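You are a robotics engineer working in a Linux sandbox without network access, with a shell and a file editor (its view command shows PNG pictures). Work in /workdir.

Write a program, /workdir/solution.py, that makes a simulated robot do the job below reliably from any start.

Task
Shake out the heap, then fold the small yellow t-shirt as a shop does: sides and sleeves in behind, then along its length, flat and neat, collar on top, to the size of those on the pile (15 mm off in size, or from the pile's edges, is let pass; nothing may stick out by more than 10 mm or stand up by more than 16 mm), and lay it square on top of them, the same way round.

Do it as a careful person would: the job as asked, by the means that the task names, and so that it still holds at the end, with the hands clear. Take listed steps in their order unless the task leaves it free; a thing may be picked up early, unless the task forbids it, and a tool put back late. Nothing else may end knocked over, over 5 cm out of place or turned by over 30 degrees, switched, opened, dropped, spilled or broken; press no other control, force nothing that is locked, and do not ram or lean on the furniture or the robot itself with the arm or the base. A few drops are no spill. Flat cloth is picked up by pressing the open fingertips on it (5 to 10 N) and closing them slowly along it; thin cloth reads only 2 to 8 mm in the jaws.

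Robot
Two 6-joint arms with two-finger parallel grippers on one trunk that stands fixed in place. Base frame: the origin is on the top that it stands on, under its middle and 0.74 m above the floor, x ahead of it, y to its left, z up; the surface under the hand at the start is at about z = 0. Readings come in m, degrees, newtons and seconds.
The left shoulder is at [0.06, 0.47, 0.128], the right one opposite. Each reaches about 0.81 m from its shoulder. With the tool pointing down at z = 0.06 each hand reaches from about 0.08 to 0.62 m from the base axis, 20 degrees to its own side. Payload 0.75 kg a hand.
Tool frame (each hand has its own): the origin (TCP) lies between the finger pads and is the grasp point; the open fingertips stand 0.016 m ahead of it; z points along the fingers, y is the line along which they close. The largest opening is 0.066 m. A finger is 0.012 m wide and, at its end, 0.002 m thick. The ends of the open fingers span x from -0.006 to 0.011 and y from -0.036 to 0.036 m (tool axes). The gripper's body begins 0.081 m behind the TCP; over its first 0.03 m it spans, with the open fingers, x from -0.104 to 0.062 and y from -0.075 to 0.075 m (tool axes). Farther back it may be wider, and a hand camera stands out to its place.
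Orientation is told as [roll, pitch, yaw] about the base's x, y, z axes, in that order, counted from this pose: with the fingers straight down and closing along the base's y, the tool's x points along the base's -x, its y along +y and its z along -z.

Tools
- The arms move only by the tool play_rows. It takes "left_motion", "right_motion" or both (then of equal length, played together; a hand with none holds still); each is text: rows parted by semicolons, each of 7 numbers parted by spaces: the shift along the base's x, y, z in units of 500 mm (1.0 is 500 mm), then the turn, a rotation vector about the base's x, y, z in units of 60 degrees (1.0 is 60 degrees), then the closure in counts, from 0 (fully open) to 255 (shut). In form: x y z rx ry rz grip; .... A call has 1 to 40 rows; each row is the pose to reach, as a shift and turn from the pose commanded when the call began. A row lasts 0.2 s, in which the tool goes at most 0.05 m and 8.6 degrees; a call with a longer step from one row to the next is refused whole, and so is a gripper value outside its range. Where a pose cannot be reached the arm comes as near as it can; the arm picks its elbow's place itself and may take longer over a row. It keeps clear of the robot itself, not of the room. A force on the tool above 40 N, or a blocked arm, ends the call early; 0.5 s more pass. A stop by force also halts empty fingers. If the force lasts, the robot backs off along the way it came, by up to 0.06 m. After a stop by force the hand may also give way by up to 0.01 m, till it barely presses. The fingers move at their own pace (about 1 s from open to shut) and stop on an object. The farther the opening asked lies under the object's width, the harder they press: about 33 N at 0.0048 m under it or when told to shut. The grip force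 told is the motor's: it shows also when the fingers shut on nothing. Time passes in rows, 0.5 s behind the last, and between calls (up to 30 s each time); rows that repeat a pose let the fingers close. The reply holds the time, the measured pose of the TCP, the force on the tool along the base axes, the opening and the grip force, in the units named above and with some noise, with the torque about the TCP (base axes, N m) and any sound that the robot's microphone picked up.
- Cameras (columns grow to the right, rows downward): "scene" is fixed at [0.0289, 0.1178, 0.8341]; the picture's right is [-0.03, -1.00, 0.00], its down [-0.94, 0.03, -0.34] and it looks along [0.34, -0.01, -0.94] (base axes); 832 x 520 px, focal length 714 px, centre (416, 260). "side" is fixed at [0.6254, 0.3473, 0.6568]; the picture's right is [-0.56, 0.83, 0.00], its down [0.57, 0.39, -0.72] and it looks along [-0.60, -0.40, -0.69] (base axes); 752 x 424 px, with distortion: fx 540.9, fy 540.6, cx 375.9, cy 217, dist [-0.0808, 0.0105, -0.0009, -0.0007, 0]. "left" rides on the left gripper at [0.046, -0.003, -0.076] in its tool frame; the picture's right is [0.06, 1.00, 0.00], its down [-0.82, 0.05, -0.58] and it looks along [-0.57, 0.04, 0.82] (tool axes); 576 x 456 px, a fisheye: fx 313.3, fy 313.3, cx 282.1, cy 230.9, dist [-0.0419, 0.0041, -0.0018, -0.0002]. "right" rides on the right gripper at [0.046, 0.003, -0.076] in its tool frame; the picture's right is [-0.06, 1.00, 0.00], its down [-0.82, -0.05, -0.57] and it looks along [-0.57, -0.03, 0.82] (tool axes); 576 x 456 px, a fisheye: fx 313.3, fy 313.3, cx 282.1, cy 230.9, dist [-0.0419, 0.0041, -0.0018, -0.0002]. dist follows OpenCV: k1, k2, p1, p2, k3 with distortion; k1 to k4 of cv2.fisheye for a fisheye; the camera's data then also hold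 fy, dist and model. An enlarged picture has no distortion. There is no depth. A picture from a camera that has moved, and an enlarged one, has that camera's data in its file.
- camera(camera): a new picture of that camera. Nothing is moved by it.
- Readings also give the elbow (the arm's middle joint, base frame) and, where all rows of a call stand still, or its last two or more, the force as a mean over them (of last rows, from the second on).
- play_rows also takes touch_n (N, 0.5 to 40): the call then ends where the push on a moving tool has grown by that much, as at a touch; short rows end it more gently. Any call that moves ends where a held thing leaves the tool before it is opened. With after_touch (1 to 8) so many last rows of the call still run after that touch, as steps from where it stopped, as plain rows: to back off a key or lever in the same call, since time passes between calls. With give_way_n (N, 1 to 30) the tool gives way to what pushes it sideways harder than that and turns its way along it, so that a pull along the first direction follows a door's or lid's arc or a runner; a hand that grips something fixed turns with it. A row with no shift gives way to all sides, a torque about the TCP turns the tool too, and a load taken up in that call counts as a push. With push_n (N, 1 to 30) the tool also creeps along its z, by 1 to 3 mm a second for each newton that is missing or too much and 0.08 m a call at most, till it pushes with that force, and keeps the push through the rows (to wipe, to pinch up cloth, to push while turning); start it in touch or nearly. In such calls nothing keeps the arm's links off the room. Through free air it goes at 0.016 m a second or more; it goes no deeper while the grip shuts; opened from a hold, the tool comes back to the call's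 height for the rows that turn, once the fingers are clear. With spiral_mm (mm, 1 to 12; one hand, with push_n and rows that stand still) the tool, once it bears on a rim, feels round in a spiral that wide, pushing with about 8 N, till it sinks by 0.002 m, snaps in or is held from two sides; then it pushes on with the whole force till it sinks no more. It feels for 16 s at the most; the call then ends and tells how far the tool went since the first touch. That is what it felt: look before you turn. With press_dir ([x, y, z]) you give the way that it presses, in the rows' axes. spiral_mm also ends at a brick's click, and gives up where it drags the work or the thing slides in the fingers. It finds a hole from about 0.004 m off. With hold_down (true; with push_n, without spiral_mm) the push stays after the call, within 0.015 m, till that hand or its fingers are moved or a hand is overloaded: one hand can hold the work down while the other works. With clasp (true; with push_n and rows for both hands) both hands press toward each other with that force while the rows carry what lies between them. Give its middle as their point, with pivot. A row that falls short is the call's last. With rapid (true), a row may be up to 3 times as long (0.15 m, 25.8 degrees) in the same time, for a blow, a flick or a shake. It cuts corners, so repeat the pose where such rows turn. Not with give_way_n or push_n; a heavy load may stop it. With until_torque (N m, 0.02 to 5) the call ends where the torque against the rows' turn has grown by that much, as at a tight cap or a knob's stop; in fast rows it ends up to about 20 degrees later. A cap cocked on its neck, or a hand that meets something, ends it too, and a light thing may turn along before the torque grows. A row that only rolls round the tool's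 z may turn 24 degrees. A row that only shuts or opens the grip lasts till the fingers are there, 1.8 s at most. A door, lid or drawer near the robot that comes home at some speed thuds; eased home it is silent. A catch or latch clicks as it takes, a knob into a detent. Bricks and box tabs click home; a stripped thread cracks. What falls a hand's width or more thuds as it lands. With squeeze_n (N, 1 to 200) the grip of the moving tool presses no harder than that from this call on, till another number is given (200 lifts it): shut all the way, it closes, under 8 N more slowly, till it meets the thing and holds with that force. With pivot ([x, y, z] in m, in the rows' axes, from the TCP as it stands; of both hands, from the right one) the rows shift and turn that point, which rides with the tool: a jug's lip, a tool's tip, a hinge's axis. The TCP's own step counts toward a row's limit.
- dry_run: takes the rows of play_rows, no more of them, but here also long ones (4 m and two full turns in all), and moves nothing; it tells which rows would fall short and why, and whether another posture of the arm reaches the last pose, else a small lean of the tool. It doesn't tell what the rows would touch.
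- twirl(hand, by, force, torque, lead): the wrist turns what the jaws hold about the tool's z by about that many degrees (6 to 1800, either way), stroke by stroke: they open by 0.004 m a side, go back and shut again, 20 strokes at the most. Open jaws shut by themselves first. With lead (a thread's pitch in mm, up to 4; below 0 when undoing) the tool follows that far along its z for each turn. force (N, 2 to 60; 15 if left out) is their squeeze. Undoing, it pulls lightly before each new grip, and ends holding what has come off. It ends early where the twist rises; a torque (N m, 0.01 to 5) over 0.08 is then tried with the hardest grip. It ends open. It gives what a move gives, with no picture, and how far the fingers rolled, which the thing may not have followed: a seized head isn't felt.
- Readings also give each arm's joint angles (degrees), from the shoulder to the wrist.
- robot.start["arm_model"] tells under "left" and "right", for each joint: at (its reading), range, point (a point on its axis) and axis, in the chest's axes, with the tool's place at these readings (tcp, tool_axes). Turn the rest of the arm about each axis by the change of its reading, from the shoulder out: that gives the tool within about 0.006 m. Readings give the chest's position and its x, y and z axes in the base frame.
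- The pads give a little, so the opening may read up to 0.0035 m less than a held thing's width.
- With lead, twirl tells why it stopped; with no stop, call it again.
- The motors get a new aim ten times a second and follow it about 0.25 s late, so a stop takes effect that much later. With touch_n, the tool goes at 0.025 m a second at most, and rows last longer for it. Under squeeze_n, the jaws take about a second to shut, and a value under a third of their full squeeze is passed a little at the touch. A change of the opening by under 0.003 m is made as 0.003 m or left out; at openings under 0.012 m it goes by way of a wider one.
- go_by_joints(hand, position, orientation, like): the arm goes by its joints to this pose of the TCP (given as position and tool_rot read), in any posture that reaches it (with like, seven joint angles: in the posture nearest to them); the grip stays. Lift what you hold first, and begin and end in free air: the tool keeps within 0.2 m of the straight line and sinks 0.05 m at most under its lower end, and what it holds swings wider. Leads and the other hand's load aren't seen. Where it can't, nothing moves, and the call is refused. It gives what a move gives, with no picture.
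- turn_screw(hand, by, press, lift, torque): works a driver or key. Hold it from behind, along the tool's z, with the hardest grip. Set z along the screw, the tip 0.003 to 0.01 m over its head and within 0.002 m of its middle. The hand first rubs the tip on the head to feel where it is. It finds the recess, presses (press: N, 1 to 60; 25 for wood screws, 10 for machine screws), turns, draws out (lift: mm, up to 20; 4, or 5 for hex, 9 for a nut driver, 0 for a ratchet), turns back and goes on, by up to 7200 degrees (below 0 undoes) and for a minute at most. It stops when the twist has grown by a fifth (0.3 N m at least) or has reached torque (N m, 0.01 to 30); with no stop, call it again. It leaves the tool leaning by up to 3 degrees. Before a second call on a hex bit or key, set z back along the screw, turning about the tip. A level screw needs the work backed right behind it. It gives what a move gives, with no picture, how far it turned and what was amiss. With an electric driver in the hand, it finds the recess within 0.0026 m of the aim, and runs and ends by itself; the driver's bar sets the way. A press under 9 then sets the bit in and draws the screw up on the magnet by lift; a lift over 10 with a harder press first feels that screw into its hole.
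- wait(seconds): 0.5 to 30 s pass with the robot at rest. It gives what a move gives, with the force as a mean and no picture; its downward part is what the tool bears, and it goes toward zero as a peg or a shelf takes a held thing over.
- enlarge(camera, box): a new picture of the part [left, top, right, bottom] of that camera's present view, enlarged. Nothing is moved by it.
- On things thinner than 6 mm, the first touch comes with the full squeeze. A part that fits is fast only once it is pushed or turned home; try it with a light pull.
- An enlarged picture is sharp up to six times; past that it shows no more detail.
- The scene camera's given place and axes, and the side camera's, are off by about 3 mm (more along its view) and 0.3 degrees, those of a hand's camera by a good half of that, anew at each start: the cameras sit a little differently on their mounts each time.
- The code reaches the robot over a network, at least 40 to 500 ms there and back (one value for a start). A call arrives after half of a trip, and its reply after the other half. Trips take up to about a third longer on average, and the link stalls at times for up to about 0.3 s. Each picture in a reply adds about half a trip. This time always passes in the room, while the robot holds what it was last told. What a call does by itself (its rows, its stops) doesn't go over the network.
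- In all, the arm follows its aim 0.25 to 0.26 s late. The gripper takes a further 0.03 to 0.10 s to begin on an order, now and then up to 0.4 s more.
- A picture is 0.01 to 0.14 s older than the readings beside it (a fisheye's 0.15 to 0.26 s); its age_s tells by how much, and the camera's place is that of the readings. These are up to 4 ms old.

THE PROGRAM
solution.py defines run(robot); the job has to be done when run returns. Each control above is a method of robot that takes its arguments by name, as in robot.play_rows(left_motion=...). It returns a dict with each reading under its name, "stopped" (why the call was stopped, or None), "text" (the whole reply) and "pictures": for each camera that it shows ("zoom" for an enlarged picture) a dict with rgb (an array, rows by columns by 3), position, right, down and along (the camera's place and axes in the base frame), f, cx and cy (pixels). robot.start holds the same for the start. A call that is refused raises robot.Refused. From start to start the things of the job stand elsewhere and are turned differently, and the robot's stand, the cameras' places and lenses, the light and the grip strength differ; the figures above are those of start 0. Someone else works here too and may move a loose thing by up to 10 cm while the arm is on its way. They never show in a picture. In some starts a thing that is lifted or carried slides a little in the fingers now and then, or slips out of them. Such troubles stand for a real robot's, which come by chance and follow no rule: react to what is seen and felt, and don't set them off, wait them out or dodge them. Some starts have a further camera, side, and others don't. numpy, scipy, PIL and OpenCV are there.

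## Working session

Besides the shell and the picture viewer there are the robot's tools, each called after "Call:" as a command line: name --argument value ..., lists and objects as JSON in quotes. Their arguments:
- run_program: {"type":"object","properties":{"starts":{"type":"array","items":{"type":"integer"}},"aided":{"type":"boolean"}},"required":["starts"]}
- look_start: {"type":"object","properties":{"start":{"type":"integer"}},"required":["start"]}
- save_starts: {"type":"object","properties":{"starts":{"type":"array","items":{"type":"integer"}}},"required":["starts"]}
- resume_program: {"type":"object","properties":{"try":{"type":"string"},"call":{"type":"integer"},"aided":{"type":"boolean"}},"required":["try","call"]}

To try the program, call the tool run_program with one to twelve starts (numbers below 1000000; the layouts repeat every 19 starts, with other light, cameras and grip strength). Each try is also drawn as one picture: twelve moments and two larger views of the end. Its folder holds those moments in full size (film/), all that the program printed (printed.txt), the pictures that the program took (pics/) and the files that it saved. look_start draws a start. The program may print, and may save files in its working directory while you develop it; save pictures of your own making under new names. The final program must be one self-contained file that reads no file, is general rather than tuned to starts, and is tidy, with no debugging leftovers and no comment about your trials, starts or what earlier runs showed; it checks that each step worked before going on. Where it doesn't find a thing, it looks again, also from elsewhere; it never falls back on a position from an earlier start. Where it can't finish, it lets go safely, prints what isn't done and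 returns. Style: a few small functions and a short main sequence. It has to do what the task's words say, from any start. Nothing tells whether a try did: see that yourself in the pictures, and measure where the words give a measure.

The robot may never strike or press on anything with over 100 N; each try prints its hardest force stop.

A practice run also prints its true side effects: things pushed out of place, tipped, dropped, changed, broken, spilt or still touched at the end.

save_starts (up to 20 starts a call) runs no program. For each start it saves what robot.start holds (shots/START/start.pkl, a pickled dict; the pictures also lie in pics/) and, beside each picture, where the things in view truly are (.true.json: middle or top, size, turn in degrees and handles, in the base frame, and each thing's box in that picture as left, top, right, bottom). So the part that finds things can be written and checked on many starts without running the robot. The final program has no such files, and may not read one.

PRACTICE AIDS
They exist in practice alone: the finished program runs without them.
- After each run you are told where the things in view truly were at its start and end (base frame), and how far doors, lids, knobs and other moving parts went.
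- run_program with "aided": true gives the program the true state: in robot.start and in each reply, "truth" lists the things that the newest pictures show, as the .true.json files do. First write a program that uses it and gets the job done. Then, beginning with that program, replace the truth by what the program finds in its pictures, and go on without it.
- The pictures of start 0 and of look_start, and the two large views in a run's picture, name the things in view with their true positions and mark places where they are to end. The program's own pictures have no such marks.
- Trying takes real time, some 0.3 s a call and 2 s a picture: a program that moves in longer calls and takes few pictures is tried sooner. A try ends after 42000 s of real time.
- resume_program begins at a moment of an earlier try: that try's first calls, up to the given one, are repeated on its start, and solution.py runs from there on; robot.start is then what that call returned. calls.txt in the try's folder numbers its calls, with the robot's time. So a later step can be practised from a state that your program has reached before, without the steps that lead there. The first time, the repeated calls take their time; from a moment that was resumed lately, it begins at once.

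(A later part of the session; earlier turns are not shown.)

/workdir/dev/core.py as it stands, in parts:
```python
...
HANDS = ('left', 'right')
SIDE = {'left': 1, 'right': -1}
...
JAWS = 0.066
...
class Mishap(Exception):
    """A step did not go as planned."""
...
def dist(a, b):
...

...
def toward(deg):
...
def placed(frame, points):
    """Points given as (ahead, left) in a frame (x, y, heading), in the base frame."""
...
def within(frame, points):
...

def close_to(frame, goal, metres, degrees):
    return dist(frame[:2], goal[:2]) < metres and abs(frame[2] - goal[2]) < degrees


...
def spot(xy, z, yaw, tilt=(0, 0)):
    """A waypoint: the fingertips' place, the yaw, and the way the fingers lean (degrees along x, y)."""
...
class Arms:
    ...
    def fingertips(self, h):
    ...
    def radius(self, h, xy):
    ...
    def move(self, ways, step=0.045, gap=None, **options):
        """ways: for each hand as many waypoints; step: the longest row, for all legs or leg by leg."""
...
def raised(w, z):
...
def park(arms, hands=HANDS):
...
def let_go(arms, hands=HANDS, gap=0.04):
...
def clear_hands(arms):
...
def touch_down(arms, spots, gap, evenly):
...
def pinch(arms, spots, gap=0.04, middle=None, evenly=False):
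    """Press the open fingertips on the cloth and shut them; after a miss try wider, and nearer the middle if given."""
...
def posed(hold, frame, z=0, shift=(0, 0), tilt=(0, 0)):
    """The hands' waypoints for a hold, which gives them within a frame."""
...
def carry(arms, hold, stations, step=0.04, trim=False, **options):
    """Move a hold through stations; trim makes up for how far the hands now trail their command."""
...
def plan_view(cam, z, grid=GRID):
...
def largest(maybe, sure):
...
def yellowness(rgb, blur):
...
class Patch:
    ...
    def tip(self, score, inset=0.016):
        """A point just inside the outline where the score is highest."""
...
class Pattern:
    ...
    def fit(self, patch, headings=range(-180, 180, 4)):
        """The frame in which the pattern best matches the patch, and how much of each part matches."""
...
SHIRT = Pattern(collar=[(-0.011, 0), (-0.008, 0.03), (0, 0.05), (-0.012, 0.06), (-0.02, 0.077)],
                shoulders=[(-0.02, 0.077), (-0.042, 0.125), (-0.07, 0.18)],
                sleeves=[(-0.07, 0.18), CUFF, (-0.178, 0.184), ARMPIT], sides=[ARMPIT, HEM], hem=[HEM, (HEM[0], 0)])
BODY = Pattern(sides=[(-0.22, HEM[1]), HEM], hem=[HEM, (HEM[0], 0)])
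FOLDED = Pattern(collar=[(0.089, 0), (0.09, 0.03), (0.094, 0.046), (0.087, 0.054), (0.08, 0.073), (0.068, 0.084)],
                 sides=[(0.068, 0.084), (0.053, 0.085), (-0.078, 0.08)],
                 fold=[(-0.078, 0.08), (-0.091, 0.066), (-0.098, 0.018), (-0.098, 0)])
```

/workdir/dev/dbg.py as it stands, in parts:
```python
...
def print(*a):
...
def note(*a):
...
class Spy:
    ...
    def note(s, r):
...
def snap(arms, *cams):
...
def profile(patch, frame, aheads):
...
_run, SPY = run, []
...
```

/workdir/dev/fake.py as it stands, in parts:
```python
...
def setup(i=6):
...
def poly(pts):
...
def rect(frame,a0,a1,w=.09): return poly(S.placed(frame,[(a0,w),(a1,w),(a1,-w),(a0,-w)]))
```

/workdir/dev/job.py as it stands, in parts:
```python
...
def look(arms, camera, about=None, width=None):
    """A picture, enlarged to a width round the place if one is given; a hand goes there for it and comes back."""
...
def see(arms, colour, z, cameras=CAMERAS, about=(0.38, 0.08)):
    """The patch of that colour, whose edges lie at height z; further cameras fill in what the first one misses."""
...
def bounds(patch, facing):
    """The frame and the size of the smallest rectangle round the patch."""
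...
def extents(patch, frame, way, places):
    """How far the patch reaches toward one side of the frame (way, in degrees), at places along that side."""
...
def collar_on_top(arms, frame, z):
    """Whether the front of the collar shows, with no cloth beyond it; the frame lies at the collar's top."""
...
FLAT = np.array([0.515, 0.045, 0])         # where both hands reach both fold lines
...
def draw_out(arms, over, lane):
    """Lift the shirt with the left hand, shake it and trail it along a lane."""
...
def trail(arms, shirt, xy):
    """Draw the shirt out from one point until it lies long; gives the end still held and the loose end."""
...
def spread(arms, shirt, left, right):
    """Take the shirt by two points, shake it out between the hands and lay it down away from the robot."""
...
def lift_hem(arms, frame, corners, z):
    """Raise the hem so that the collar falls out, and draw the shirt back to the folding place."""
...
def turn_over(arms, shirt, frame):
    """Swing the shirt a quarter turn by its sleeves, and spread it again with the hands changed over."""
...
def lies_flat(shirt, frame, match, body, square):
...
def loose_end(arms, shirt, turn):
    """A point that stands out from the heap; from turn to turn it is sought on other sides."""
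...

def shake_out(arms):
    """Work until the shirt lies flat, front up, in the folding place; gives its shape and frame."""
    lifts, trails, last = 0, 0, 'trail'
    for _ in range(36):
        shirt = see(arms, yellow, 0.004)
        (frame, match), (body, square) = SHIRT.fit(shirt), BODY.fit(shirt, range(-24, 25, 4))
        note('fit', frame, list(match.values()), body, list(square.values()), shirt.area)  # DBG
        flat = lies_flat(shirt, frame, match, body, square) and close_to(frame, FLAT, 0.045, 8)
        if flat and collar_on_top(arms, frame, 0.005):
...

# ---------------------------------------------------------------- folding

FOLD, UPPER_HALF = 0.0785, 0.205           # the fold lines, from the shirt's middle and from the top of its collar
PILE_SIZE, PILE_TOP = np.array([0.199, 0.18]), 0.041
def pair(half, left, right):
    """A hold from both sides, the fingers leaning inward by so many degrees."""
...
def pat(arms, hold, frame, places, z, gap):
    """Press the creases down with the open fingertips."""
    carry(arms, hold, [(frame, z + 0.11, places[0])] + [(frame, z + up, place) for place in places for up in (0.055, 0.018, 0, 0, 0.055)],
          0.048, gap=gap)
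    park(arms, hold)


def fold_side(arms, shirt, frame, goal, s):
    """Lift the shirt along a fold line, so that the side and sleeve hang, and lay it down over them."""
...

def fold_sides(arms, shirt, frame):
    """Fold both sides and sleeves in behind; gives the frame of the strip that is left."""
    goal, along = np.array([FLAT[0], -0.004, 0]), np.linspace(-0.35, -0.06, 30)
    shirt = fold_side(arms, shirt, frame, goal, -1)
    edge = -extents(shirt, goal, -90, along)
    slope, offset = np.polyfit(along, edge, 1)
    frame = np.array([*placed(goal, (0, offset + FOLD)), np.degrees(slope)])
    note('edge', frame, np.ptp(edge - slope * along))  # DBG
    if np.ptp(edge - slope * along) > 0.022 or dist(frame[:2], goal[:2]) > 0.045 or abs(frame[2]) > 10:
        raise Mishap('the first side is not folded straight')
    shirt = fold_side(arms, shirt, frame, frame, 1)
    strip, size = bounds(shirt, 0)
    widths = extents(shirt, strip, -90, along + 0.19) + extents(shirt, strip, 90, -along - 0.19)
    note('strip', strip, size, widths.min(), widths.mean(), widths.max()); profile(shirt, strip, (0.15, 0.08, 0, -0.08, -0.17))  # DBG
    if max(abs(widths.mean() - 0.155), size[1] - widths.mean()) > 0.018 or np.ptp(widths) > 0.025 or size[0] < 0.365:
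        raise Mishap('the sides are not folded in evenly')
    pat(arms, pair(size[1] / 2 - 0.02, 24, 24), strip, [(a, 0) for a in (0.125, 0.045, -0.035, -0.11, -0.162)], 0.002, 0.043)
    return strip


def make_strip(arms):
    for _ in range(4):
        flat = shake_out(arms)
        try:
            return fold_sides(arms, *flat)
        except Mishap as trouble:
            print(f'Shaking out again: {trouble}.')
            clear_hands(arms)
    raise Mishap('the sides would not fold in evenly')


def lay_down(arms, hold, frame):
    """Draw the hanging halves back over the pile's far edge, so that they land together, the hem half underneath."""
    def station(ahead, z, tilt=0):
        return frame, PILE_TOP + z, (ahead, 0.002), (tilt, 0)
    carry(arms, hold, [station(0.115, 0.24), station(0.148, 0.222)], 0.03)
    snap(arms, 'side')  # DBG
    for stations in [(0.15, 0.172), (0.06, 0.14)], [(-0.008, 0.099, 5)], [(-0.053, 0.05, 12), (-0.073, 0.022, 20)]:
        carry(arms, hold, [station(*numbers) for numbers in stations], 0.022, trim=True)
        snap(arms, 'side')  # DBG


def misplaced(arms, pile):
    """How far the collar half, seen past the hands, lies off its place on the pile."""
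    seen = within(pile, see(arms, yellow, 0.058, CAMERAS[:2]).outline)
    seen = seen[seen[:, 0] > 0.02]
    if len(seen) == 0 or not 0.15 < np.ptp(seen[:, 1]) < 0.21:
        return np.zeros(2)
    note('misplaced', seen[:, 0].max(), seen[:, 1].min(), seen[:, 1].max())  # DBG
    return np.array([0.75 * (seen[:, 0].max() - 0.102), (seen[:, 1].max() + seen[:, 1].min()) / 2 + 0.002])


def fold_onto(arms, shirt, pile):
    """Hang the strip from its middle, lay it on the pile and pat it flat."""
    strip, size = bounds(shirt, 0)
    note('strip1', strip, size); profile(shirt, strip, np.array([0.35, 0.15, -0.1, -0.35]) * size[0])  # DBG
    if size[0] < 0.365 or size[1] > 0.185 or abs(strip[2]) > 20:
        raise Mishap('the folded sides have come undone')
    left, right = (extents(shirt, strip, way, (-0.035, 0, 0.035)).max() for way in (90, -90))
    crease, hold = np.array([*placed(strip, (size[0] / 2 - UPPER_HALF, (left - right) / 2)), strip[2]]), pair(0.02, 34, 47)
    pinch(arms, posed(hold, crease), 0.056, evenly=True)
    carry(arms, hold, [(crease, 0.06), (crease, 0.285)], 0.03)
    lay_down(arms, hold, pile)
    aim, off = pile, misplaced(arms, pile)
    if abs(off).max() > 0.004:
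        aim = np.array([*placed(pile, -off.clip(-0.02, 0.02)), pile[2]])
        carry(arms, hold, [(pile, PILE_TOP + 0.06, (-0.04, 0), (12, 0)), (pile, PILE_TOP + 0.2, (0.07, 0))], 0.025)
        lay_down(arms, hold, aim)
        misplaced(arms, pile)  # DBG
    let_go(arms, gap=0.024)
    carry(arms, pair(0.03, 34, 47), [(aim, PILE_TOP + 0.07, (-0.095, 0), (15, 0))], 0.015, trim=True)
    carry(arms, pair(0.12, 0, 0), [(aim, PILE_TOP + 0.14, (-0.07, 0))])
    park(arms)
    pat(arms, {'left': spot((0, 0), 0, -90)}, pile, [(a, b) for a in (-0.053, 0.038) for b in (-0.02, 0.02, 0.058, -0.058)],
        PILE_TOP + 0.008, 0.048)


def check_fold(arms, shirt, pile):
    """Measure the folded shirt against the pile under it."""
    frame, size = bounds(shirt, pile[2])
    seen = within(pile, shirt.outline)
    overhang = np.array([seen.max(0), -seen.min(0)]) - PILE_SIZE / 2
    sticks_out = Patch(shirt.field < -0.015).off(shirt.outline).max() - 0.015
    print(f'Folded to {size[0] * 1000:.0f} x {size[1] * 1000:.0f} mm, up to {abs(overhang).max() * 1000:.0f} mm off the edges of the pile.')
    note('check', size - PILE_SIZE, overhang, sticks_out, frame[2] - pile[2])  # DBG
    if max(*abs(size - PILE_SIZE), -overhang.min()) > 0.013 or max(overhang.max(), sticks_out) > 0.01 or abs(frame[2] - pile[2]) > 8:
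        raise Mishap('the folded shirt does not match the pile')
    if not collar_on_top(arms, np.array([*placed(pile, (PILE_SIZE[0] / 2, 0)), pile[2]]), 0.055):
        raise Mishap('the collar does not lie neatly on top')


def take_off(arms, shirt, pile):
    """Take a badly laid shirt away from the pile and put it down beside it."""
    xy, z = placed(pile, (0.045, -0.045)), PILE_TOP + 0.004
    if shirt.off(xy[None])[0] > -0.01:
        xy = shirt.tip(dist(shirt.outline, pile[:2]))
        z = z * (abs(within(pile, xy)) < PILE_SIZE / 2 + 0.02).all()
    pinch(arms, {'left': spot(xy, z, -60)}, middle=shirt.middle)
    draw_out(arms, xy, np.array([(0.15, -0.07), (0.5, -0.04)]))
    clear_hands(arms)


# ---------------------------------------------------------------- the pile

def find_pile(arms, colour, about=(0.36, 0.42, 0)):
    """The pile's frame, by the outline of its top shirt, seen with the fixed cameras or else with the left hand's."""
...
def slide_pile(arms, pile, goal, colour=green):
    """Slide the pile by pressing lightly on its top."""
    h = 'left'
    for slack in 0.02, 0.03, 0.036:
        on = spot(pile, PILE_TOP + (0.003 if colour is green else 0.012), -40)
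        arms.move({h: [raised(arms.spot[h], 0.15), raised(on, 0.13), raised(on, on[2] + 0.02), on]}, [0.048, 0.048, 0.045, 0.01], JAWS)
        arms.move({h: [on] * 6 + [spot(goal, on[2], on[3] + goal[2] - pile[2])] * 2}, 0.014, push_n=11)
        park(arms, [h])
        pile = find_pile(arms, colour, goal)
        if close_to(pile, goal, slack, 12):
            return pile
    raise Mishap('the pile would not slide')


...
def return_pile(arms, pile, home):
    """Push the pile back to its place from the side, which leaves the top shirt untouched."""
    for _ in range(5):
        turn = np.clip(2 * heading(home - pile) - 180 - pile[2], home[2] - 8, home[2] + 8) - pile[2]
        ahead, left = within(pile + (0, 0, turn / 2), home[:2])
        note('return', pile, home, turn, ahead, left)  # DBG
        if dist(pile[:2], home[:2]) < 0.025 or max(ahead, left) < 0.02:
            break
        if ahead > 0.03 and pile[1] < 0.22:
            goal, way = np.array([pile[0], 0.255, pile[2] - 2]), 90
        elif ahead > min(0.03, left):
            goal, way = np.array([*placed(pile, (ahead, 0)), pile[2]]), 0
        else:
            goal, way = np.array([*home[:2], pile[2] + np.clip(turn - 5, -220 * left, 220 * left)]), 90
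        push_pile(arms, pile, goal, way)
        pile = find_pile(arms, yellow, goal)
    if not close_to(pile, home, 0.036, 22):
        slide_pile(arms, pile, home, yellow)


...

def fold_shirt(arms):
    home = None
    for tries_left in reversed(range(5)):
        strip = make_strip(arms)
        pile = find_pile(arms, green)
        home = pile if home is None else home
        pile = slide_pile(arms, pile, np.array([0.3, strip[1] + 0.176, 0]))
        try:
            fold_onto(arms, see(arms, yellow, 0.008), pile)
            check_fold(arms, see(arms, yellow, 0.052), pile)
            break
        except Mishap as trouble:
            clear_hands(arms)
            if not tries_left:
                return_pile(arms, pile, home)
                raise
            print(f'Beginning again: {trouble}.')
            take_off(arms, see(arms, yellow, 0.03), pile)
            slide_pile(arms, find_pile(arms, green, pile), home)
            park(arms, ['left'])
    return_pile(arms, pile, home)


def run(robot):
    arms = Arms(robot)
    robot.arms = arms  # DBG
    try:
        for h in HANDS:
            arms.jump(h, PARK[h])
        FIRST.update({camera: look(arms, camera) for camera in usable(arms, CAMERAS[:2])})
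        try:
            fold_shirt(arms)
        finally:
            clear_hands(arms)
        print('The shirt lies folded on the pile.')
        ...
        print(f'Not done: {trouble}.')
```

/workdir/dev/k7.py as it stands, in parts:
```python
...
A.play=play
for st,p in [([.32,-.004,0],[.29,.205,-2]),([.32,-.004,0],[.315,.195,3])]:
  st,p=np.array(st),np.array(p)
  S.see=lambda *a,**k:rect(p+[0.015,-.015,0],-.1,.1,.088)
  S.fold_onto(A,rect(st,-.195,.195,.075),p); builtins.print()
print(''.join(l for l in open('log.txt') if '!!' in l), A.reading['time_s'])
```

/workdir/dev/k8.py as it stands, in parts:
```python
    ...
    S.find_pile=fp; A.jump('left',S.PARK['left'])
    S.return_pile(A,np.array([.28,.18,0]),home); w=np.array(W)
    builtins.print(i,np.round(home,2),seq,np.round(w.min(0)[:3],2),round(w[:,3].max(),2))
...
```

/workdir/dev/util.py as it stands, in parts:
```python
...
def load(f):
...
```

```bash
cd /workdir; cat > dev/ed.py <<'E'
def sub(path,pairs):
    s=open(path).read()
    for p in pairs:
        if len(p)==3:
            i=s.index(p[0]); j=s.index(p[1],i) if p[1] else len(s); s=s[:i]+p[2]+s[j:]
        else:
            assert s.count(p[0])==1,(s.count(p[0]),p[0]); s=s.replace(*p)
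    open(path,'w').write(s)
E
python3 - <<'E'
import sys; sys.path.insert(0,'dev')
from ed import sub
sub('dev/job.py',[
('def shake_out(arms):','# ---------------------------------------------------------------- folding','''def free_hem(shirt, body, square, just_spread):
    """The hem's corners within the body's frame, if they lie free toward the robot."""
    seen = within(body, shirt.outline)
    hem = {h: seen[np.argmax(seen @ [-1, SIDE[h]] - (seen[:, 0] > -0.3))] + (0.018, -0.018 * SIDE[h]) for h in HANDS}
    opened = shirt.area > 0.095 or just_spread and 0.21 < dist(*hem.values()) < 0.28
    return abs(body[2]) < 35 and shirt.area > 0.066 and min(square.values()) > (0.5 if opened else 0.72) and hem


def free_cuffs(arms, shirt, frame, match):
    """The sleeves' ends, if the collar lies free toward the robot and both are within reach."""
    cuffs = [shirt.tip(shirt.outline @ toward(frame[2] - 75 * SIDE[h])) for h in HANDS]
    return (match['collar'] + match['shoulders'] > 1.4 and abs(frame[2]) > 105 and shirt.area > 0.055
            and dist(*cuffs) > 0.31 and all(arms.radius(h, xy) < 0.65 for h, xy in zip(HANDS, cuffs)) and cuffs)


def shake_out(arms):
    """Work until the shirt lies flat, front up, in the folding place; gives its shape and frame."""
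    lifts, trails, last = 0, 0, None
    for _ in range(36):
        shirt = see(arms, yellow, 0.004)
        (frame, match), (body, square) = SHIRT.fit(shirt), BODY.fit(shirt, range(-24, 25, 4))
        note('fit', frame, list(match.values()), body, list(square.values()), shirt.area)  # DBG
        flat = lies_flat(shirt, frame, match, body, square) and close_to(frame, FLAT, 0.045, 8)
        if flat and collar_on_top(arms, frame, 0.005):
            return shirt, frame
        hem, cuffs = free_hem(shirt, body, square, last == 'cuffs'), free_cuffs(arms, shirt, frame, match)
        try:
            if flat and last != 'mishap':
                lifts, last = 0, 'cuffs'
                turn_over(arms, shirt, frame)
            elif hem and lifts < 3 and last != 'mishap':
                lifts, last = lifts + 1, 'hem'
                lift_hem(arms, body, hem, (0.32, 0.38, 0.35)[lifts - 1])
            elif cuffs and last != 'mishap':
                lifts, last = 0, 'cuffs'
                spread(arms, shirt, *cuffs)
            else:
                lifts, trails, last = 0, trails + 1, 'trail'
                spread(arms, *trail(arms, shirt, loose_end(arms, shirt, trails - 1)))
        except Mishap as trouble:
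            print(f'Taking a new hold: {trouble}.')
            clear_hands(arms)
            last = None if last == 'trail' else 'mishap'
    raise Mishap('the shirt would not lie flat')


'''),
("FOLD, UPPER_HALF = 0.0785, 0.205 ","FOLD, UPPER_HALF = 0.076, 0.196  "),
('def fold_sides(arms, shirt, frame):','def misplaced(','''def fold_sides(arms, shirt, frame):
    """Fold both sides and sleeves in behind; gives the strip that is left."""
    goal, along = np.array([FLAT[0], -0.004, 0]), np.linspace(-0.35, -0.06, 30)
    shirt = fold_side(arms, shirt, frame, goal, -1)
    edge = -extents(shirt, goal, -90, along)
    slope, offset = np.polyfit(along, edge, 1)
    frame = np.array([*placed(goal, (0, offset + FOLD)), np.degrees(slope)])
    note('edge', frame, np.ptp(edge - slope * along))  # DBG
    if np.ptp(edge - slope * along) > 0.022 or not close_to(frame, goal, 0.045, 10):
        raise Mishap('the first side is not folded straight')
    shirt = fold_side(arms, shirt, frame, frame, 1)
    strip, size = bounds(shirt, 0)
    widths = extents(shirt, strip, -90, along + 0.19) + extents(shirt, strip, 90, -along - 0.19)
    note('strip', strip, size, widths.min(), widths.mean(), widths.max()); profile(shirt, strip, (0.15, 0.08, 0, -0.08, -0.17))  # DBG
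    if max(abs(widths.mean() - 0.15), size[1] - widths.mean()) > 0.018 or np.ptp(widths) > 0.025 or size[0] < 0.365:
        raise Mishap('the sides are not folded in evenly')
    return shirt


def collar_offset(shirt, strip):
    """How far to the left of the strip's middle the collar lies."""
    shifts, collar = np.mgrid[0.17:0.22:0.002, -0.05:0.05:0.002].reshape(2, -1).T, SHIRT.parts['collar']
    points = placed(strip, collar[abs(collar[:, 1]) < 0.062] + shifts[:, None])
    return shifts[np.argmin(np.minimum(abs(shirt.off(points)), 0.006).mean(1)), 1]


def make_strip(arms, bias):
    """Shake out, fold the sides in and pat them; bias shifts the fold lines and is corrected by where the collar ends."""
    for _ in range(5):
        shirt, frame = shake_out(arms)
        try:
            shirt = fold_sides(arms, shirt, shifted(frame, 0, bias))
            strip, size = bounds(shirt, 0)
            lopsided = collar_offset(shirt, strip) - 0.004
            bias += 0.5 * lopsided
            note('lopsided', lopsided)  # DBG
            if abs(lopsided) > 0.029:
                raise Mishap('the collar is not in the middle')
            pat(arms, pair(size[1] / 2 - 0.02, 24, 24), strip, [(a, 0) for a in (0.125, 0.045, -0.035, -0.11, -0.162)], 0.002, 0.043)
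            return strip, bias
        except Mishap as trouble:
            print(f'Shaking out again: {trouble}.')
            clear_hands(arms)
    raise Mishap('the sides would not fold in evenly')


def sight_fingers(arms, strip):
    """Rest the fingertips on the shirt; gives for each hand how far from its reading the camera sees it."""
    hold, around, off = pair(0.036, 47, 47), np.dstack(np.mgrid[-0.05:0.05:0.0005, -0.05:0.05:0.0005]), {}
    touch_down(arms, posed(hold, strip), JAWS, True)
    picture = look(arms, 'scene', [*strip[:2], 0], 0.3)
    for h in HANDS:
        middle, rot = arms.fingertips(h)
        tips = (middle + rot.apply([(0.003, s * (JAWS / 2 + 0.001), 0) for s in (1, -1)]))[:, :2]
        tint = yellowness(plan_view(picture, 0.006, tips[np.argmin(dist(tips, picture['position'][:2]))] + around), 1)
        dark = tint < 0.62 * np.percentile(tint, 80)
        pointed = ndimage.gaussian_filter(1.0 - dark, 12) * largest(dark, dark) * (abs(around) < (0.03, 0.02)).all(-1)
        off[h] = around.reshape(-1, 2)[pointed.argmax()] * (pointed.max() > 0.71)
        note('sighted', h, around.reshape(-1, 2)[pointed.argmax()], pointed.max()); cv2.imwrite(f'tip{arms.robot.n:03d}{h}.png', (dark * 100 + pointed * 150)[::-1, ::-1].astype('u1'))  # DBG
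    carry(arms, hold, [(strip, 0.06)], 0.02)
    park(arms)
    return {h: spot((off[h][0], (off['left'][1] + off['right'][1]) / 2), 0, 0) for h in HANDS}


def lay_down(arms, hold, frame):
    """Draw the hanging halves back over the pile's far edge, so that they land together, the hem half underneath."""
    def station(ahead, z, tilt=0):
        return frame, PILE_TOP + z, (ahead, 0), (tilt, 0)
    for stations in ([(0.11, 0.23), (0.143, 0.21)], [(0.145, 0.172), (0.115, 0.16)], [(0.06, 0.138)], [(-0.006, 0.097, 5)],
                     [(-0.05, 0.05, 12), (-0.07, 0.022, 20)]):
        carry(arms, hold, [station(*numbers) for numbers in stations], 0.022, trim=True)
        snap(arms, 'side')  # DBG


'''),
('def fold_onto(','def check_fold','''def fold_onto(arms, shirt, pile, sighted):
    """Hang the strip from its middle, lay it on the pile and pat it flat."""
    def hold(half):
        return {h: w - sighted[h] for h, w in pair(half, 36, 47).items()}
    strip, size = bounds(shirt, 0)
    note('strip1', strip, size); profile(shirt, strip, np.array([0.35, 0.15, -0.1, -0.35]) * size[0])  # DBG
    if size[0] < 0.365 or size[1] > 0.185 or abs(strip[2]) > 20:
        raise Mishap('the folded sides have come undone')
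    left, right = (extents(shirt, strip, way, (-0.035, 0, 0.035)).max() for way in (90, -90))
    crease = shifted(strip, size[0] / 2 - UPPER_HALF, (left - right) / 2)
    pinch(arms, posed(hold(0.019), crease), 0.056, evenly=True)
    held = {h: raised(w, arms.fingertips(h)[0][2] - 0.007) for h, w in hold(0.017).items()}
    carry(arms, hold(0.017), [(crease, 0.06), (crease, 0.285)], 0.03)
    lay_down(arms, held, pile)
    aim, off = pile, misplaced(arms, pile)
    if abs(off).max() > 0.004:
        aim = shifted(pile, *-off.clip(-0.02, 0.02))
        carry(arms, held, [(pile, PILE_TOP + 0.06, (-0.04, 0), (12, 0)), (pile, PILE_TOP + 0.19, (0.07, 0))], 0.025, trim=True)
        lay_down(arms, held, aim)
        misplaced(arms, pile)  # DBG
    let_go(arms, gap=0.024)
    carry(arms, hold(0.03), [(aim, PILE_TOP + 0.07, (-0.095, 0), (15, 0))], 0.015, trim=True)
    carry(arms, pair(0.12, 0, 0), [(aim, PILE_TOP + 0.14, (-0.07, 0))])
    park(arms)
    pat(arms, {'left': spot((0, 0), 0, -90)}, pile, [(a, b) for a in (-0.053, 0.038) for b in (-0.02, 0.02, 0.058, -0.058)],
        PILE_TOP + 0.008, 0.048)
    park(arms, ['left'])


'''),
("""          0.048, gap=gap)
    park(arms, hold)
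""","""          0.048, gap=gap)
"""),
("np.array([*placed(pile, (PILE_SIZE[0] / 2, 0)), pile[2]])","shifted(pile, PILE_SIZE[0] / 2, 0)"),
('def take_off(','# ---------------------------------------------------------------- the pile','''def take_off(arms, pile):
    """Take a badly laid shirt away from the pile and put it down beside it."""
    for _ in range(4):
        shirt = see(arms, yellow, 0.03)
        if shirt.off(pile[None, :2])[0] > 0.085:
            return
        xy, z = placed(pile, (0.045, -0.045)), PILE_TOP + 0.004
        if shirt.off(xy[None])[0] > -0.01:
            xy = shirt.tip(dist(shirt.outline, pile[:2]))
            z = z * (abs(within(pile, xy)) < PILE_SIZE / 2 + 0.02).all()
        with suppress(Mishap):
            pinch(arms, {'left': spot(xy, z, -60)}, middle=shirt.middle)
            draw_out(arms, xy, np.array([(0.15, -0.07), (0.5, -0.04)]))
        clear_hands(arms)


'''),
("""    for slack in 0.02, 0.03, 0.036:""","""    for slack in 0.02, 0.03, 0.036, 0.036:"""),
("""        arms.move({h: [on] * 6 +""","""        with suppress(Mishap):
            arms.move({h: [on] * 6 +"""),
("""        if ahead > 0.03 and pile[1] < 0.22:
            goal, way = np.array([pile[0], 0.255, pile[2] - 2]), 90
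        elif ahead > min(0.03, left):
            goal, way = np.array([*placed(pile, (ahead, 0)), pile[2]]), 0
""","""        if pile[1] < 0.22:
            goal, way = np.array([pile[0] + 0.01, 0.265, pile[2] + 12]), 90
        elif ahead > min(0.03, left):
            goal, way = shifted(pile, ahead, 0), 0
"""),
("""    for _ in range(5):
        turn =""","""    for _ in range(6):
        turn ="""),
('def fold_shirt(arms):','def run(robot)','''def fold_shirt(arms):
    home, bias = None, -0.003
    for tries_left in reversed(range(7)):
        strip, bias = make_strip(arms, bias)
        sighted = sight_fingers(arms, strip)
        pile = find_pile(arms, green)
        home = pile if home is None else home
        pile = slide_pile(arms, pile, np.array([0.29, strip[1] + 0.186, -15]))
        try:
            fold_onto(arms, see(arms, yellow, 0.008), pile, sighted)
            check_fold(arms, see(arms, yellow, 0.052), pile)
            break
        except Mishap as trouble:
            clear_hands(arms)
            if not tries_left:
                return_pile(arms, pile, home)
                raise
            print(f'Beginning again: {trouble}.')
            take_off(arms, pile)
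            slide_pile(arms, find_pile(arms, green, pile), home)
            park(arms, ['left'])
    return_pile(arms, pile, home)


'''),
])
sub('dev/core.py',[("def close_to(","""def shifted(frame, ahead, left):
    return np.array([*placed(frame, (ahead, left)), frame[2]])


def close_to(""")])
sub('dev/k7.py',[("[([.32,-.004,0],[.29,.205,-2]),([.32,-.004,0],[.315,.195,3])]","[([.32,-.004,0],[.285,.21,-13]),([.32,-.004,0],[.305,.2,-10])]"),
("  S.fold_onto(A,rect(st,-.195,.195,.075),p)","  S.sight_fingers(A,st); S.fold_onto(A,rect(st,-.195,.195,.075),p,{h:np.zeros(6) for h in S.HANDS})")])
sub('dev/k8.py',[("[.28,.18,0]","[.295,.195,-14]")])
E
cat > dev/v10.py <<'E'

LIMIT, CAP, ALL_FACES, FORCE = 0, 300, False, False
VARIANT = [0]
E
cat dev/core.py dev/job.py dev/dbg.py dev/v10.py > solution.py; cd dev; python3 k7.py; python3 k8.py
```

```text
[0.32  0.032 0.033] [72, 72] [4. 4.] [47.  0. 47.  0.]
[0.32  0.032 0.014] [69, 73] [48. 48.] [48.  0. 48.  0.]
[0.32  0.032 0.003] [69, 73] [48. 48.] [48.  0. 48.  0.]
[0.32  0.032 0.003] [69, 72] [47. 47.] [48.  0. 48.  0.]
[0.32  0.032 0.06 ] [70, 72] [47. 47.] [47.  0. 47.  0.]
[0.28 0.47 0.2 ] [72, 72] [0. 0.] [47.  0. 47.  0.]
[0.32  0.015 0.033] [11, 11] [3. 4.] [36.  0. 47.  0.]
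[0.32  0.015 0.014] [8, 12] [37. 48.] [37.  0. 48.  0.]
[0.32  0.015 0.003] [8, 12] [37. 48.] [37.  0. 48.  0.]
[0.32  0.015 0.003] [8, 11] [36. 47.] [37.  0. 48.  0.]
[0.32  0.015 0.003] [10, 11] [36. 47.] [36.  0. 47.  0.]
[0.32  0.013 0.285] [7, 7] [36. 47.] [36.  0. 47.  0.]
[0.428 0.194 0.247] [-3, 6] [36. 47.] [36.  0. 62.  0.]
[0.401 0.201 0.197] [8, 24] [36. 54.] [36.  0. 60.  0.]
[0.347 0.213 0.175] [-6, 8] [36. 47.] [36.  0. 52.  0.]
[0.283 0.228 0.134] [-7, 6] [36. 47.] [36.  0. 47.  0.]
[0.221 0.242 0.059] [-10, 3] [37. 48.] [41.  0. 51.  0.]
[0.357 0.211 0.227] [-10, 3] [36. 47.] [40.  0. 54.  0.]
[0.418 0.206 0.247] [15, 31] [36. 57.] [36.  0. 64.  0.]
[0.39  0.212 0.197] [12, 27] [36. 55.] [36.  0. 62.  0.]
[0.337 0.224 0.175] [-2, 12] [36. 49.] [36.  0. 53.  0.]
[0.272 0.239 0.134] [-7, 6] [36. 47.] [36.  0. 47.  0.]
[0.21  0.254 0.059] [-10, 3] [37. 48.] [41.  0. 51.  0.]
[0.21  0.254 0.059] [-10, 3] [41. 51.] [41.  0. 51.  0.]
[0.189 0.272 0.1  ] [-12, 5] [27. 49.] [41.  0. 51.  0.]
[0.233 0.354 0.181] [-9, 13] [ 0. 21.] [23.  0. 42.  0.]
[0.28 0.47 0.2 ] [59, 74] [0. 0.] [ 0.  0. 21.  0.]

[0.32  0.032 0.033] [72, 72] [4. 4.] [47.  0. 47.  0.]
[0.32  0.032 0.014] [69, 73] [48. 48.] [48.  0. 48.  0.]
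[0.32  0.032 0.003] [69, 73] [48. 48.] [48.  0. 48.  0.]
[0.32  0.032 0.003] [69, 72] [47. 47.] [48.  0. 48.  0.]
[0.32  0.032 0.06 ] [70, 72] [47. 47.] [47.  0. 47.  0.]
[0.28 0.47 0.2 ] [72, 72] [0. 0.] [47.  0. 47.  0.]
[0.32  0.015 0.033] [11, 11] [3. 4.] [36.  0. 47.  0.]
[0.32  0.015 0.014] [8, 12] [37. 48.] [37.  0. 48.  0.]
[0.32  0.015 0.003] [8, 12] [37. 48.] [37.  0. 48.  0.]
[0.32  0.015 0.003] [8, 11] [36. 47.] [37.  0. 48.  0.]
[0.32  0.015 0.003] [10, 11] [36. 47.] [36.  0. 47.  0.]
[0.32  0.013 0.285] [7, 7] [36. 47.] [36.  0. 47.  0.]
[0.449 0.192 0.247] [0, 7] [36. 47.] [36.  0. 67.  0.]
[0.421 0.197 0.197] [18, 31] [36. 57.] [36.  0. 64.  0.]
[0.367 0.206 0.175] [2, 13] [36. 49.] [36.  0. 54.  0.]
[0.302 0.218 0.134] [-4, 6] [36. 47.] [36.  0. 47.  0.]
[0.239 0.229 0.059] [-7, 3] [37. 48.] [41.  0. 51.  0.]
[0.377 0.205 0.227] [-7, 3] [36. 47.] [40.  0. 56.  0.]
[0.438 0.204 0.247] [23, 36] [36. 59.] [36.  0. 68.  0.]
[0.411 0.208 0.197] [22, 34] [36. 59.] [36.  0. 66.  0.]
[0.356 0.218 0.175] [5, 17] [36. 51.] [36.  0. 56.  0.]
[0.291 0.229 0.134] [-4, 6] [36. 47.] [36.  0. 48.  0.]
[0.228 0.241 0.059] [-7, 3] [37. 48.] [41.  0. 51.  0.]
[0.228 0.241 0.059] [-7, 3] [41. 51.] [41.  0. 51.  0.]
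[0.206 0.258 0.1  ] [-1, 5] [33. 49.] [41.  0. 51.  0.]
[0.246 0.342 0.181] [7, 18] [ 0. 19.] [29.  0. 42.  0.]
[0.28 0.47 0.2 ] [57, 69] [0. 0.] [ 0.  0. 19.  0.]

#28 37.9s/0  | l [221,242,59] e[0,0,11] F[0,1,0] w3.0 | r [213,209,59] e[0,0,11] F[-1,-2,0] w3.0 !! {'left wrist': np.float64(0.152)}
#39 48.3s/0  | l [210,254,59] e[0,0,11] F[0,1,0] w3.0 | r [202,220,59] e[0,0,11] F[-1,-2,0] w3.0 !! {'left wrist': np.float64(0.136)}
#41 49.2s/0 fold_onto/let_go | l [210,254,59] e[0,0,11] F[0,1,0] w24.1 | r [202,220,59] e[0,0,11] F[-1,-2,0] w24.1 !! {'left wrist': np.float64(0.136)}
#42 50.7s/0  | l [189,272,100] e[0,0,11] F[0,1,0] w24.1 | r [175,213,100] e[0,0,11] F[-1,-2,0] w24.1 !! {'left wrist': np.float64(0.159)}
#86 123.1s/1  | l [228,241,59] e[0,0,11] F[0,1,0] w3.0 | r [223,207,59] e[0,0,11] F[-1,-2,0] w3.0 !! {'left wrist': np.float64(0.155)}
#88 124.0s/1 fold_onto/let_go | l [228,241,59] e[0,0,11] F[0,1,0] w24.1 | r [223,207,59] e[0,0,11] F[-1,-2,0] w24.1 !! {'left wrist': np.float64(0.155)}
#89 125.5s/1  | l [206,258,100] e[0,0,11] F[0,1,0] w24.1 | r [196,199,100] e[0,0,11] F[-1,-2,0] w24.1 !! {'left wrist': np.float64(0.16)}
 149.59999999999997
[[-175.0, 175.0], [-104.0, 70.0], [0.0, 0.0], [2.0, 178.0], [-175.0, 175.0], [-105.0, 126.0], [-175.0, 175.0]] [26.96, -3.57, 0.0, 94.29, -0.02, 90.14, 26.84]
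0 [  0.34   0.41 -35.  ] [[0.3, 0.26, -2.0], [0.34, 0.41, -32.0]] [ 2.100e-01 -3.000e-02 -7.054e+01] 0.0
1 [  0.36   0.48 -24.  ] [[0.3, 0.26, -2.0], [0.36, 0.48, -29.78]] [ 2.400e-01 -3.000e-02 -7.054e+01] 0.0
2 [  0.37   0.45 -13.  ] [[0.3, 0.26, -2.0], [0.37, 0.45, -26.0]] [ 2.400e-01 -3.000e-02 -7.054e+01] 0.0
3 [  0.32   0.41 -15.  ] [[0.3, 0.26, -2.0], [0.32, 0.41, -18.03]] [ 2.400e-01 -3.000e-02 -7.054e+01] 0.0
4 [ 0.4   0.42 26.  ] [[0.3, 0.26, -2.0], [0.42, 0.26, -2.0], [0.4, 0.42, 13.0]] [ 6.000e-02 -3.000e-02 -8.954e+01] 0.0
5 [ 0.33  0.39 25.  ] [[0.3, 0.26, -2.0], [0.34, 0.26, -2.0], [0.33, 0.39, 12.0]] [ 6.000e-02 -3.000e-02 -8.954e+01] 0.0
6 [  0.3    0.45 -12.  ] [[0.3, 0.26, -2.0], [0.3, 0.45, -9.0]] [ 2.400e-01 -3.000e-02 -7.054e+01] 0.0
7 [  0.42   0.38 -14.  ] [[0.3, 0.26, -2.0], [0.39, 0.26, -2.0], [0.42, 0.38, -27.0]] [ 6.000e-02 -3.000e-02 -8.954e+01] 0.0
8 [0.42 0.48 1.  ] [[0.3, 0.26, -2.0], [0.4, 0.26, -2.0], [0.42, 0.48, -12.0]] [ 6.000e-02 -3.000e-02 -8.954e+01] 0.0
9 [ 0.32  0.44 11.  ] [[0.3, 0.26, -2.0], [0.32, 0.44, -2.0]] [ 2.400e-01 -3.000e-02 -7.054e+01] 0.0
10 [ 0.4   0.43 30.  ] [[0.3, 0.26, -2.0], [0.42, 0.26, -2.0], [0.4, 0.43, 17.0]] [ 6.000e-02 -3.000e-02 -8.954e+01] 0.0
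11 [  0.33   0.45 -11.  ] [[0.3, 0.26, -2.0], [0.33, 0.45, -19.43]] [ 2.400e-01 -3.000e-02 -7.054e+01] 0.0
12 [ 0.32  0.45 -5.  ] [[0.3, 0.26, -2.0], [0.32, 0.45, -13.28]] [ 2.400e-01 -3.000e-02 -7.054e+01] 0.0
13 [  0.42   0.44 -32.  ] [[0.3, 0.26, -2.0], [0.35, 0.26, -2.0], [0.42, 0.44, -43.99]] [ 6.000e-02 -3.000e-02 -8.954e+01] 0.0
14 [  0.32   0.46 -12.  ] [[0.3, 0.26, -2.0], [0.32, 0.46, -10.44]] [ 2.400e-01 -3.000e-02 -7.054e+01] 0.0
15 [  0.38   0.46 -15.  ] [[0.3, 0.26, -2.0], [0.34, 0.26, -2.0], [0.38, 0.46, -28.0]] [ 6.000e-02 -3.000e-02 -8.954e+01] 0.0
16 [  0.43   0.47 -24.  ] [[0.3, 0.26, -2.0], [0.37, 0.26, -2.0], [0.43, 0.47, -37.0]] [ 6.000e-02 -3.000e-02 -8.954e+01] 0.0
17 [ 0.35  0.37 23.  ] [[0.3, 0.26, -2.0], [0.36, 0.26, -2.0], [0.35, 0.37, 10.0]] [ 6.000e-02 -3.000e-02 -8.954e+01] 0.0
18 [  0.34   0.39 -15.  ] [[0.3, 0.26, -2.0], [0.34, 0.39, -28.0]] [ 2.300e-01 -3.000e-02 -7.054e+01] 0.0
 416.99999999999983
```

```bash
cd /workdir; sed -i 's/carry(arms, hold(0.03), \[(aim/carry(arms, hold(0.035), [(aim/' dev/job.py; cat dev/core.py dev/job.py dev/dbg.py dev/v10.py > solution.py; python3 -m pyflakes solution.py 2>&1 | head; cat > dev/k9.py <<'E'
from fake import *
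import glob,cv2
A=setup(2); S.SPY.append(A.robot)
def patch(f): return poly(np.load(f))
seq=[patch(f) for f in sorted(glob.glob('/workdir/runs/026_start5969/out*.npy'))[:7]]
pile=poly(S.placed(np.array([.29,.19,-14]),np.vstack([S.FOLDED.points[:len(S.FOLDED.points)//2],S.FOLDED.points[:len(S.FOLDED.points)//2-1:-1]])))
def see(arms,colour,z,*a,**k):
    if colour is S.green or z>.02: return pile
    return seq.pop(0) if len(seq)>1 else seq[0]
S.see=see; S.collar_on_top=lambda *a:True; S.zooms=lambda *a:0
try: S.fold_shirt(A)
except S.Mishap as e: builtins.print('M',e)
builtins.print(''.join(l[:150] for l in open('log.txt') if l[0]!='#')[:2500], A.reading['time_s'])
for k in 16,18,20,22,26,28,30:
    P=patch(f'/workdir/runs/026_start6897/out{k}.npy'); builtins.print(k,[np.round(S.loose_end(A,P,t),2).tolist() for t in (0,2,4)])
for k in 11,14:
    P=patch(f'/workdir/runs/026_start6897/out{k}.npy'); b=S.BODY.fit(P,range(-24,25,4)); builtins.print(S.free_hem(P,*b,True))
E
cd dev; python3 k9.py
```

```text
python3.13: No module named pyflakes
   fit [0.419,0.168,33.027] [0.912,0.222,0.0,0.0,0.0] [0.631,0.212,29.243] [0.429,0.333] 0.027
   rope 0.368
   fit [0.363,-0.079,-129.232] [1.0,1.0,0.533,0.472,0.292] [0.66,0.16,23.613] [0.464,0.75] 0.084
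   fit [0.649,0.054,0.148] [0.0,0.056,0.4,1.0,1.0] [0.649,0.056,0.481] [1.0,1.0] 0.091
   fit [0.513,0.023,-1.714] [1.0,0.944,0.1,1.0,1.0] [0.512,0.03,-0.617] [1.0,1.0] 0.114
   settle right 13.997 13.997 [6.947,-6.221] [0.0,0.001] [0.002,0.001]
   settle left 13.999 13.999 [6.982,-6.983] [0.0,0.0] [-0.002,0.005]
   edge [0.515,-0.001,-0.908] 0.002
   settle left 14.001 14.021 [5.283,-7.322] [0.001,0.032] [0.004,0.004]
   settle right 13.999 14.002 [6.982,-5.012] [0.0,0.004] [-0.001,0.003]
   strip [0.325,0.007,1.818] [0.393,0.161] 0.15 0.155 0.16
   profile [[0.074,-0.077],[0.081,-0.08],[0.077,-0.078],[0.08,-0.076],[0.079,-0.07]]
   lopsided -0.02
   settle left 13.999 13.999 [6.225,-6.224] [-0.0,-0.0] [0.004,-0.002]
   settle right 13.999 13.999 [6.225,-6.225] [0.0,0.0] [0.001,-0.002]
   sighted left [-0.006,-0.003] 0.594
   sighted right [-0.05,-0.05] 0.0
   pile scene [0.291,0.191,-13.51] [1.0,1.0,1.0] 0.03
   pile scene [0.291,0.191,-13.51] [1.0,1.0,1.0] 0.03
   strip1 [0.325,0.007,1.818] [0.393,0.161]
   profile [[0.077,-0.079],[0.078,-0.08],[0.078,-0.077],[0.081,-0.073]]
   settle left 14.002 14.002 [6.532,-6.531] [0.0,0.0] [-0.001,-0.002]
   settle right 13.999 13.999 [6.225,-6.225] [-0.0,-0.0] [0.001,-0.0]
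   misplaced 0.094 -0.086 0.085
   misplaced 0.094 -0.086 0.085
   packet [0.288,0.191,-13.885] [0.193,0.171] [-0.099,-0.086] [0.094,0.085] [0.291,0.191,-13.51]
   profile [[0.084,-0.086],[0.083,-0.084],[0.082,-0.081]]
Folded to 193 x 171 mm, up to 5 mm off the edges of the pile.
   check [-0.006,-0.009] [[-0.005,-0.005],[-0.001,-0.004]] 0.002 -0.374
   return [0.291,0.191,-13.51] [0.291,0.191,-13.51] -8.0 0.0 -0.0
 226.70000000000002
16 [[0.32, 0.16], [0.38, -0.12], [0.38, -0.11]]
18 [[0.37, 0.08], [0.43, -0.11], [0.43, -0.09]]
20 [[0.32, 0.15], [0.38, -0.11], [0.38, -0.11]]
22 [[0.37, 0.09], [0.47, -0.09], [0.46, -0.06]]
26 [[0.33, 0.14], [0.4, -0.1], [0.39, -0.1]]
28 [[0.32, 0.14], [0.38, -0.09], [0.39, -0.09]]
30 [[0.34, -0.06], [0.35, -0.07], [0.39, -0.09]]
False
{'left': array([-0.33442745,  0.1203696 ]), 'right': array([-0.3605225, -0.123459 ])}
```

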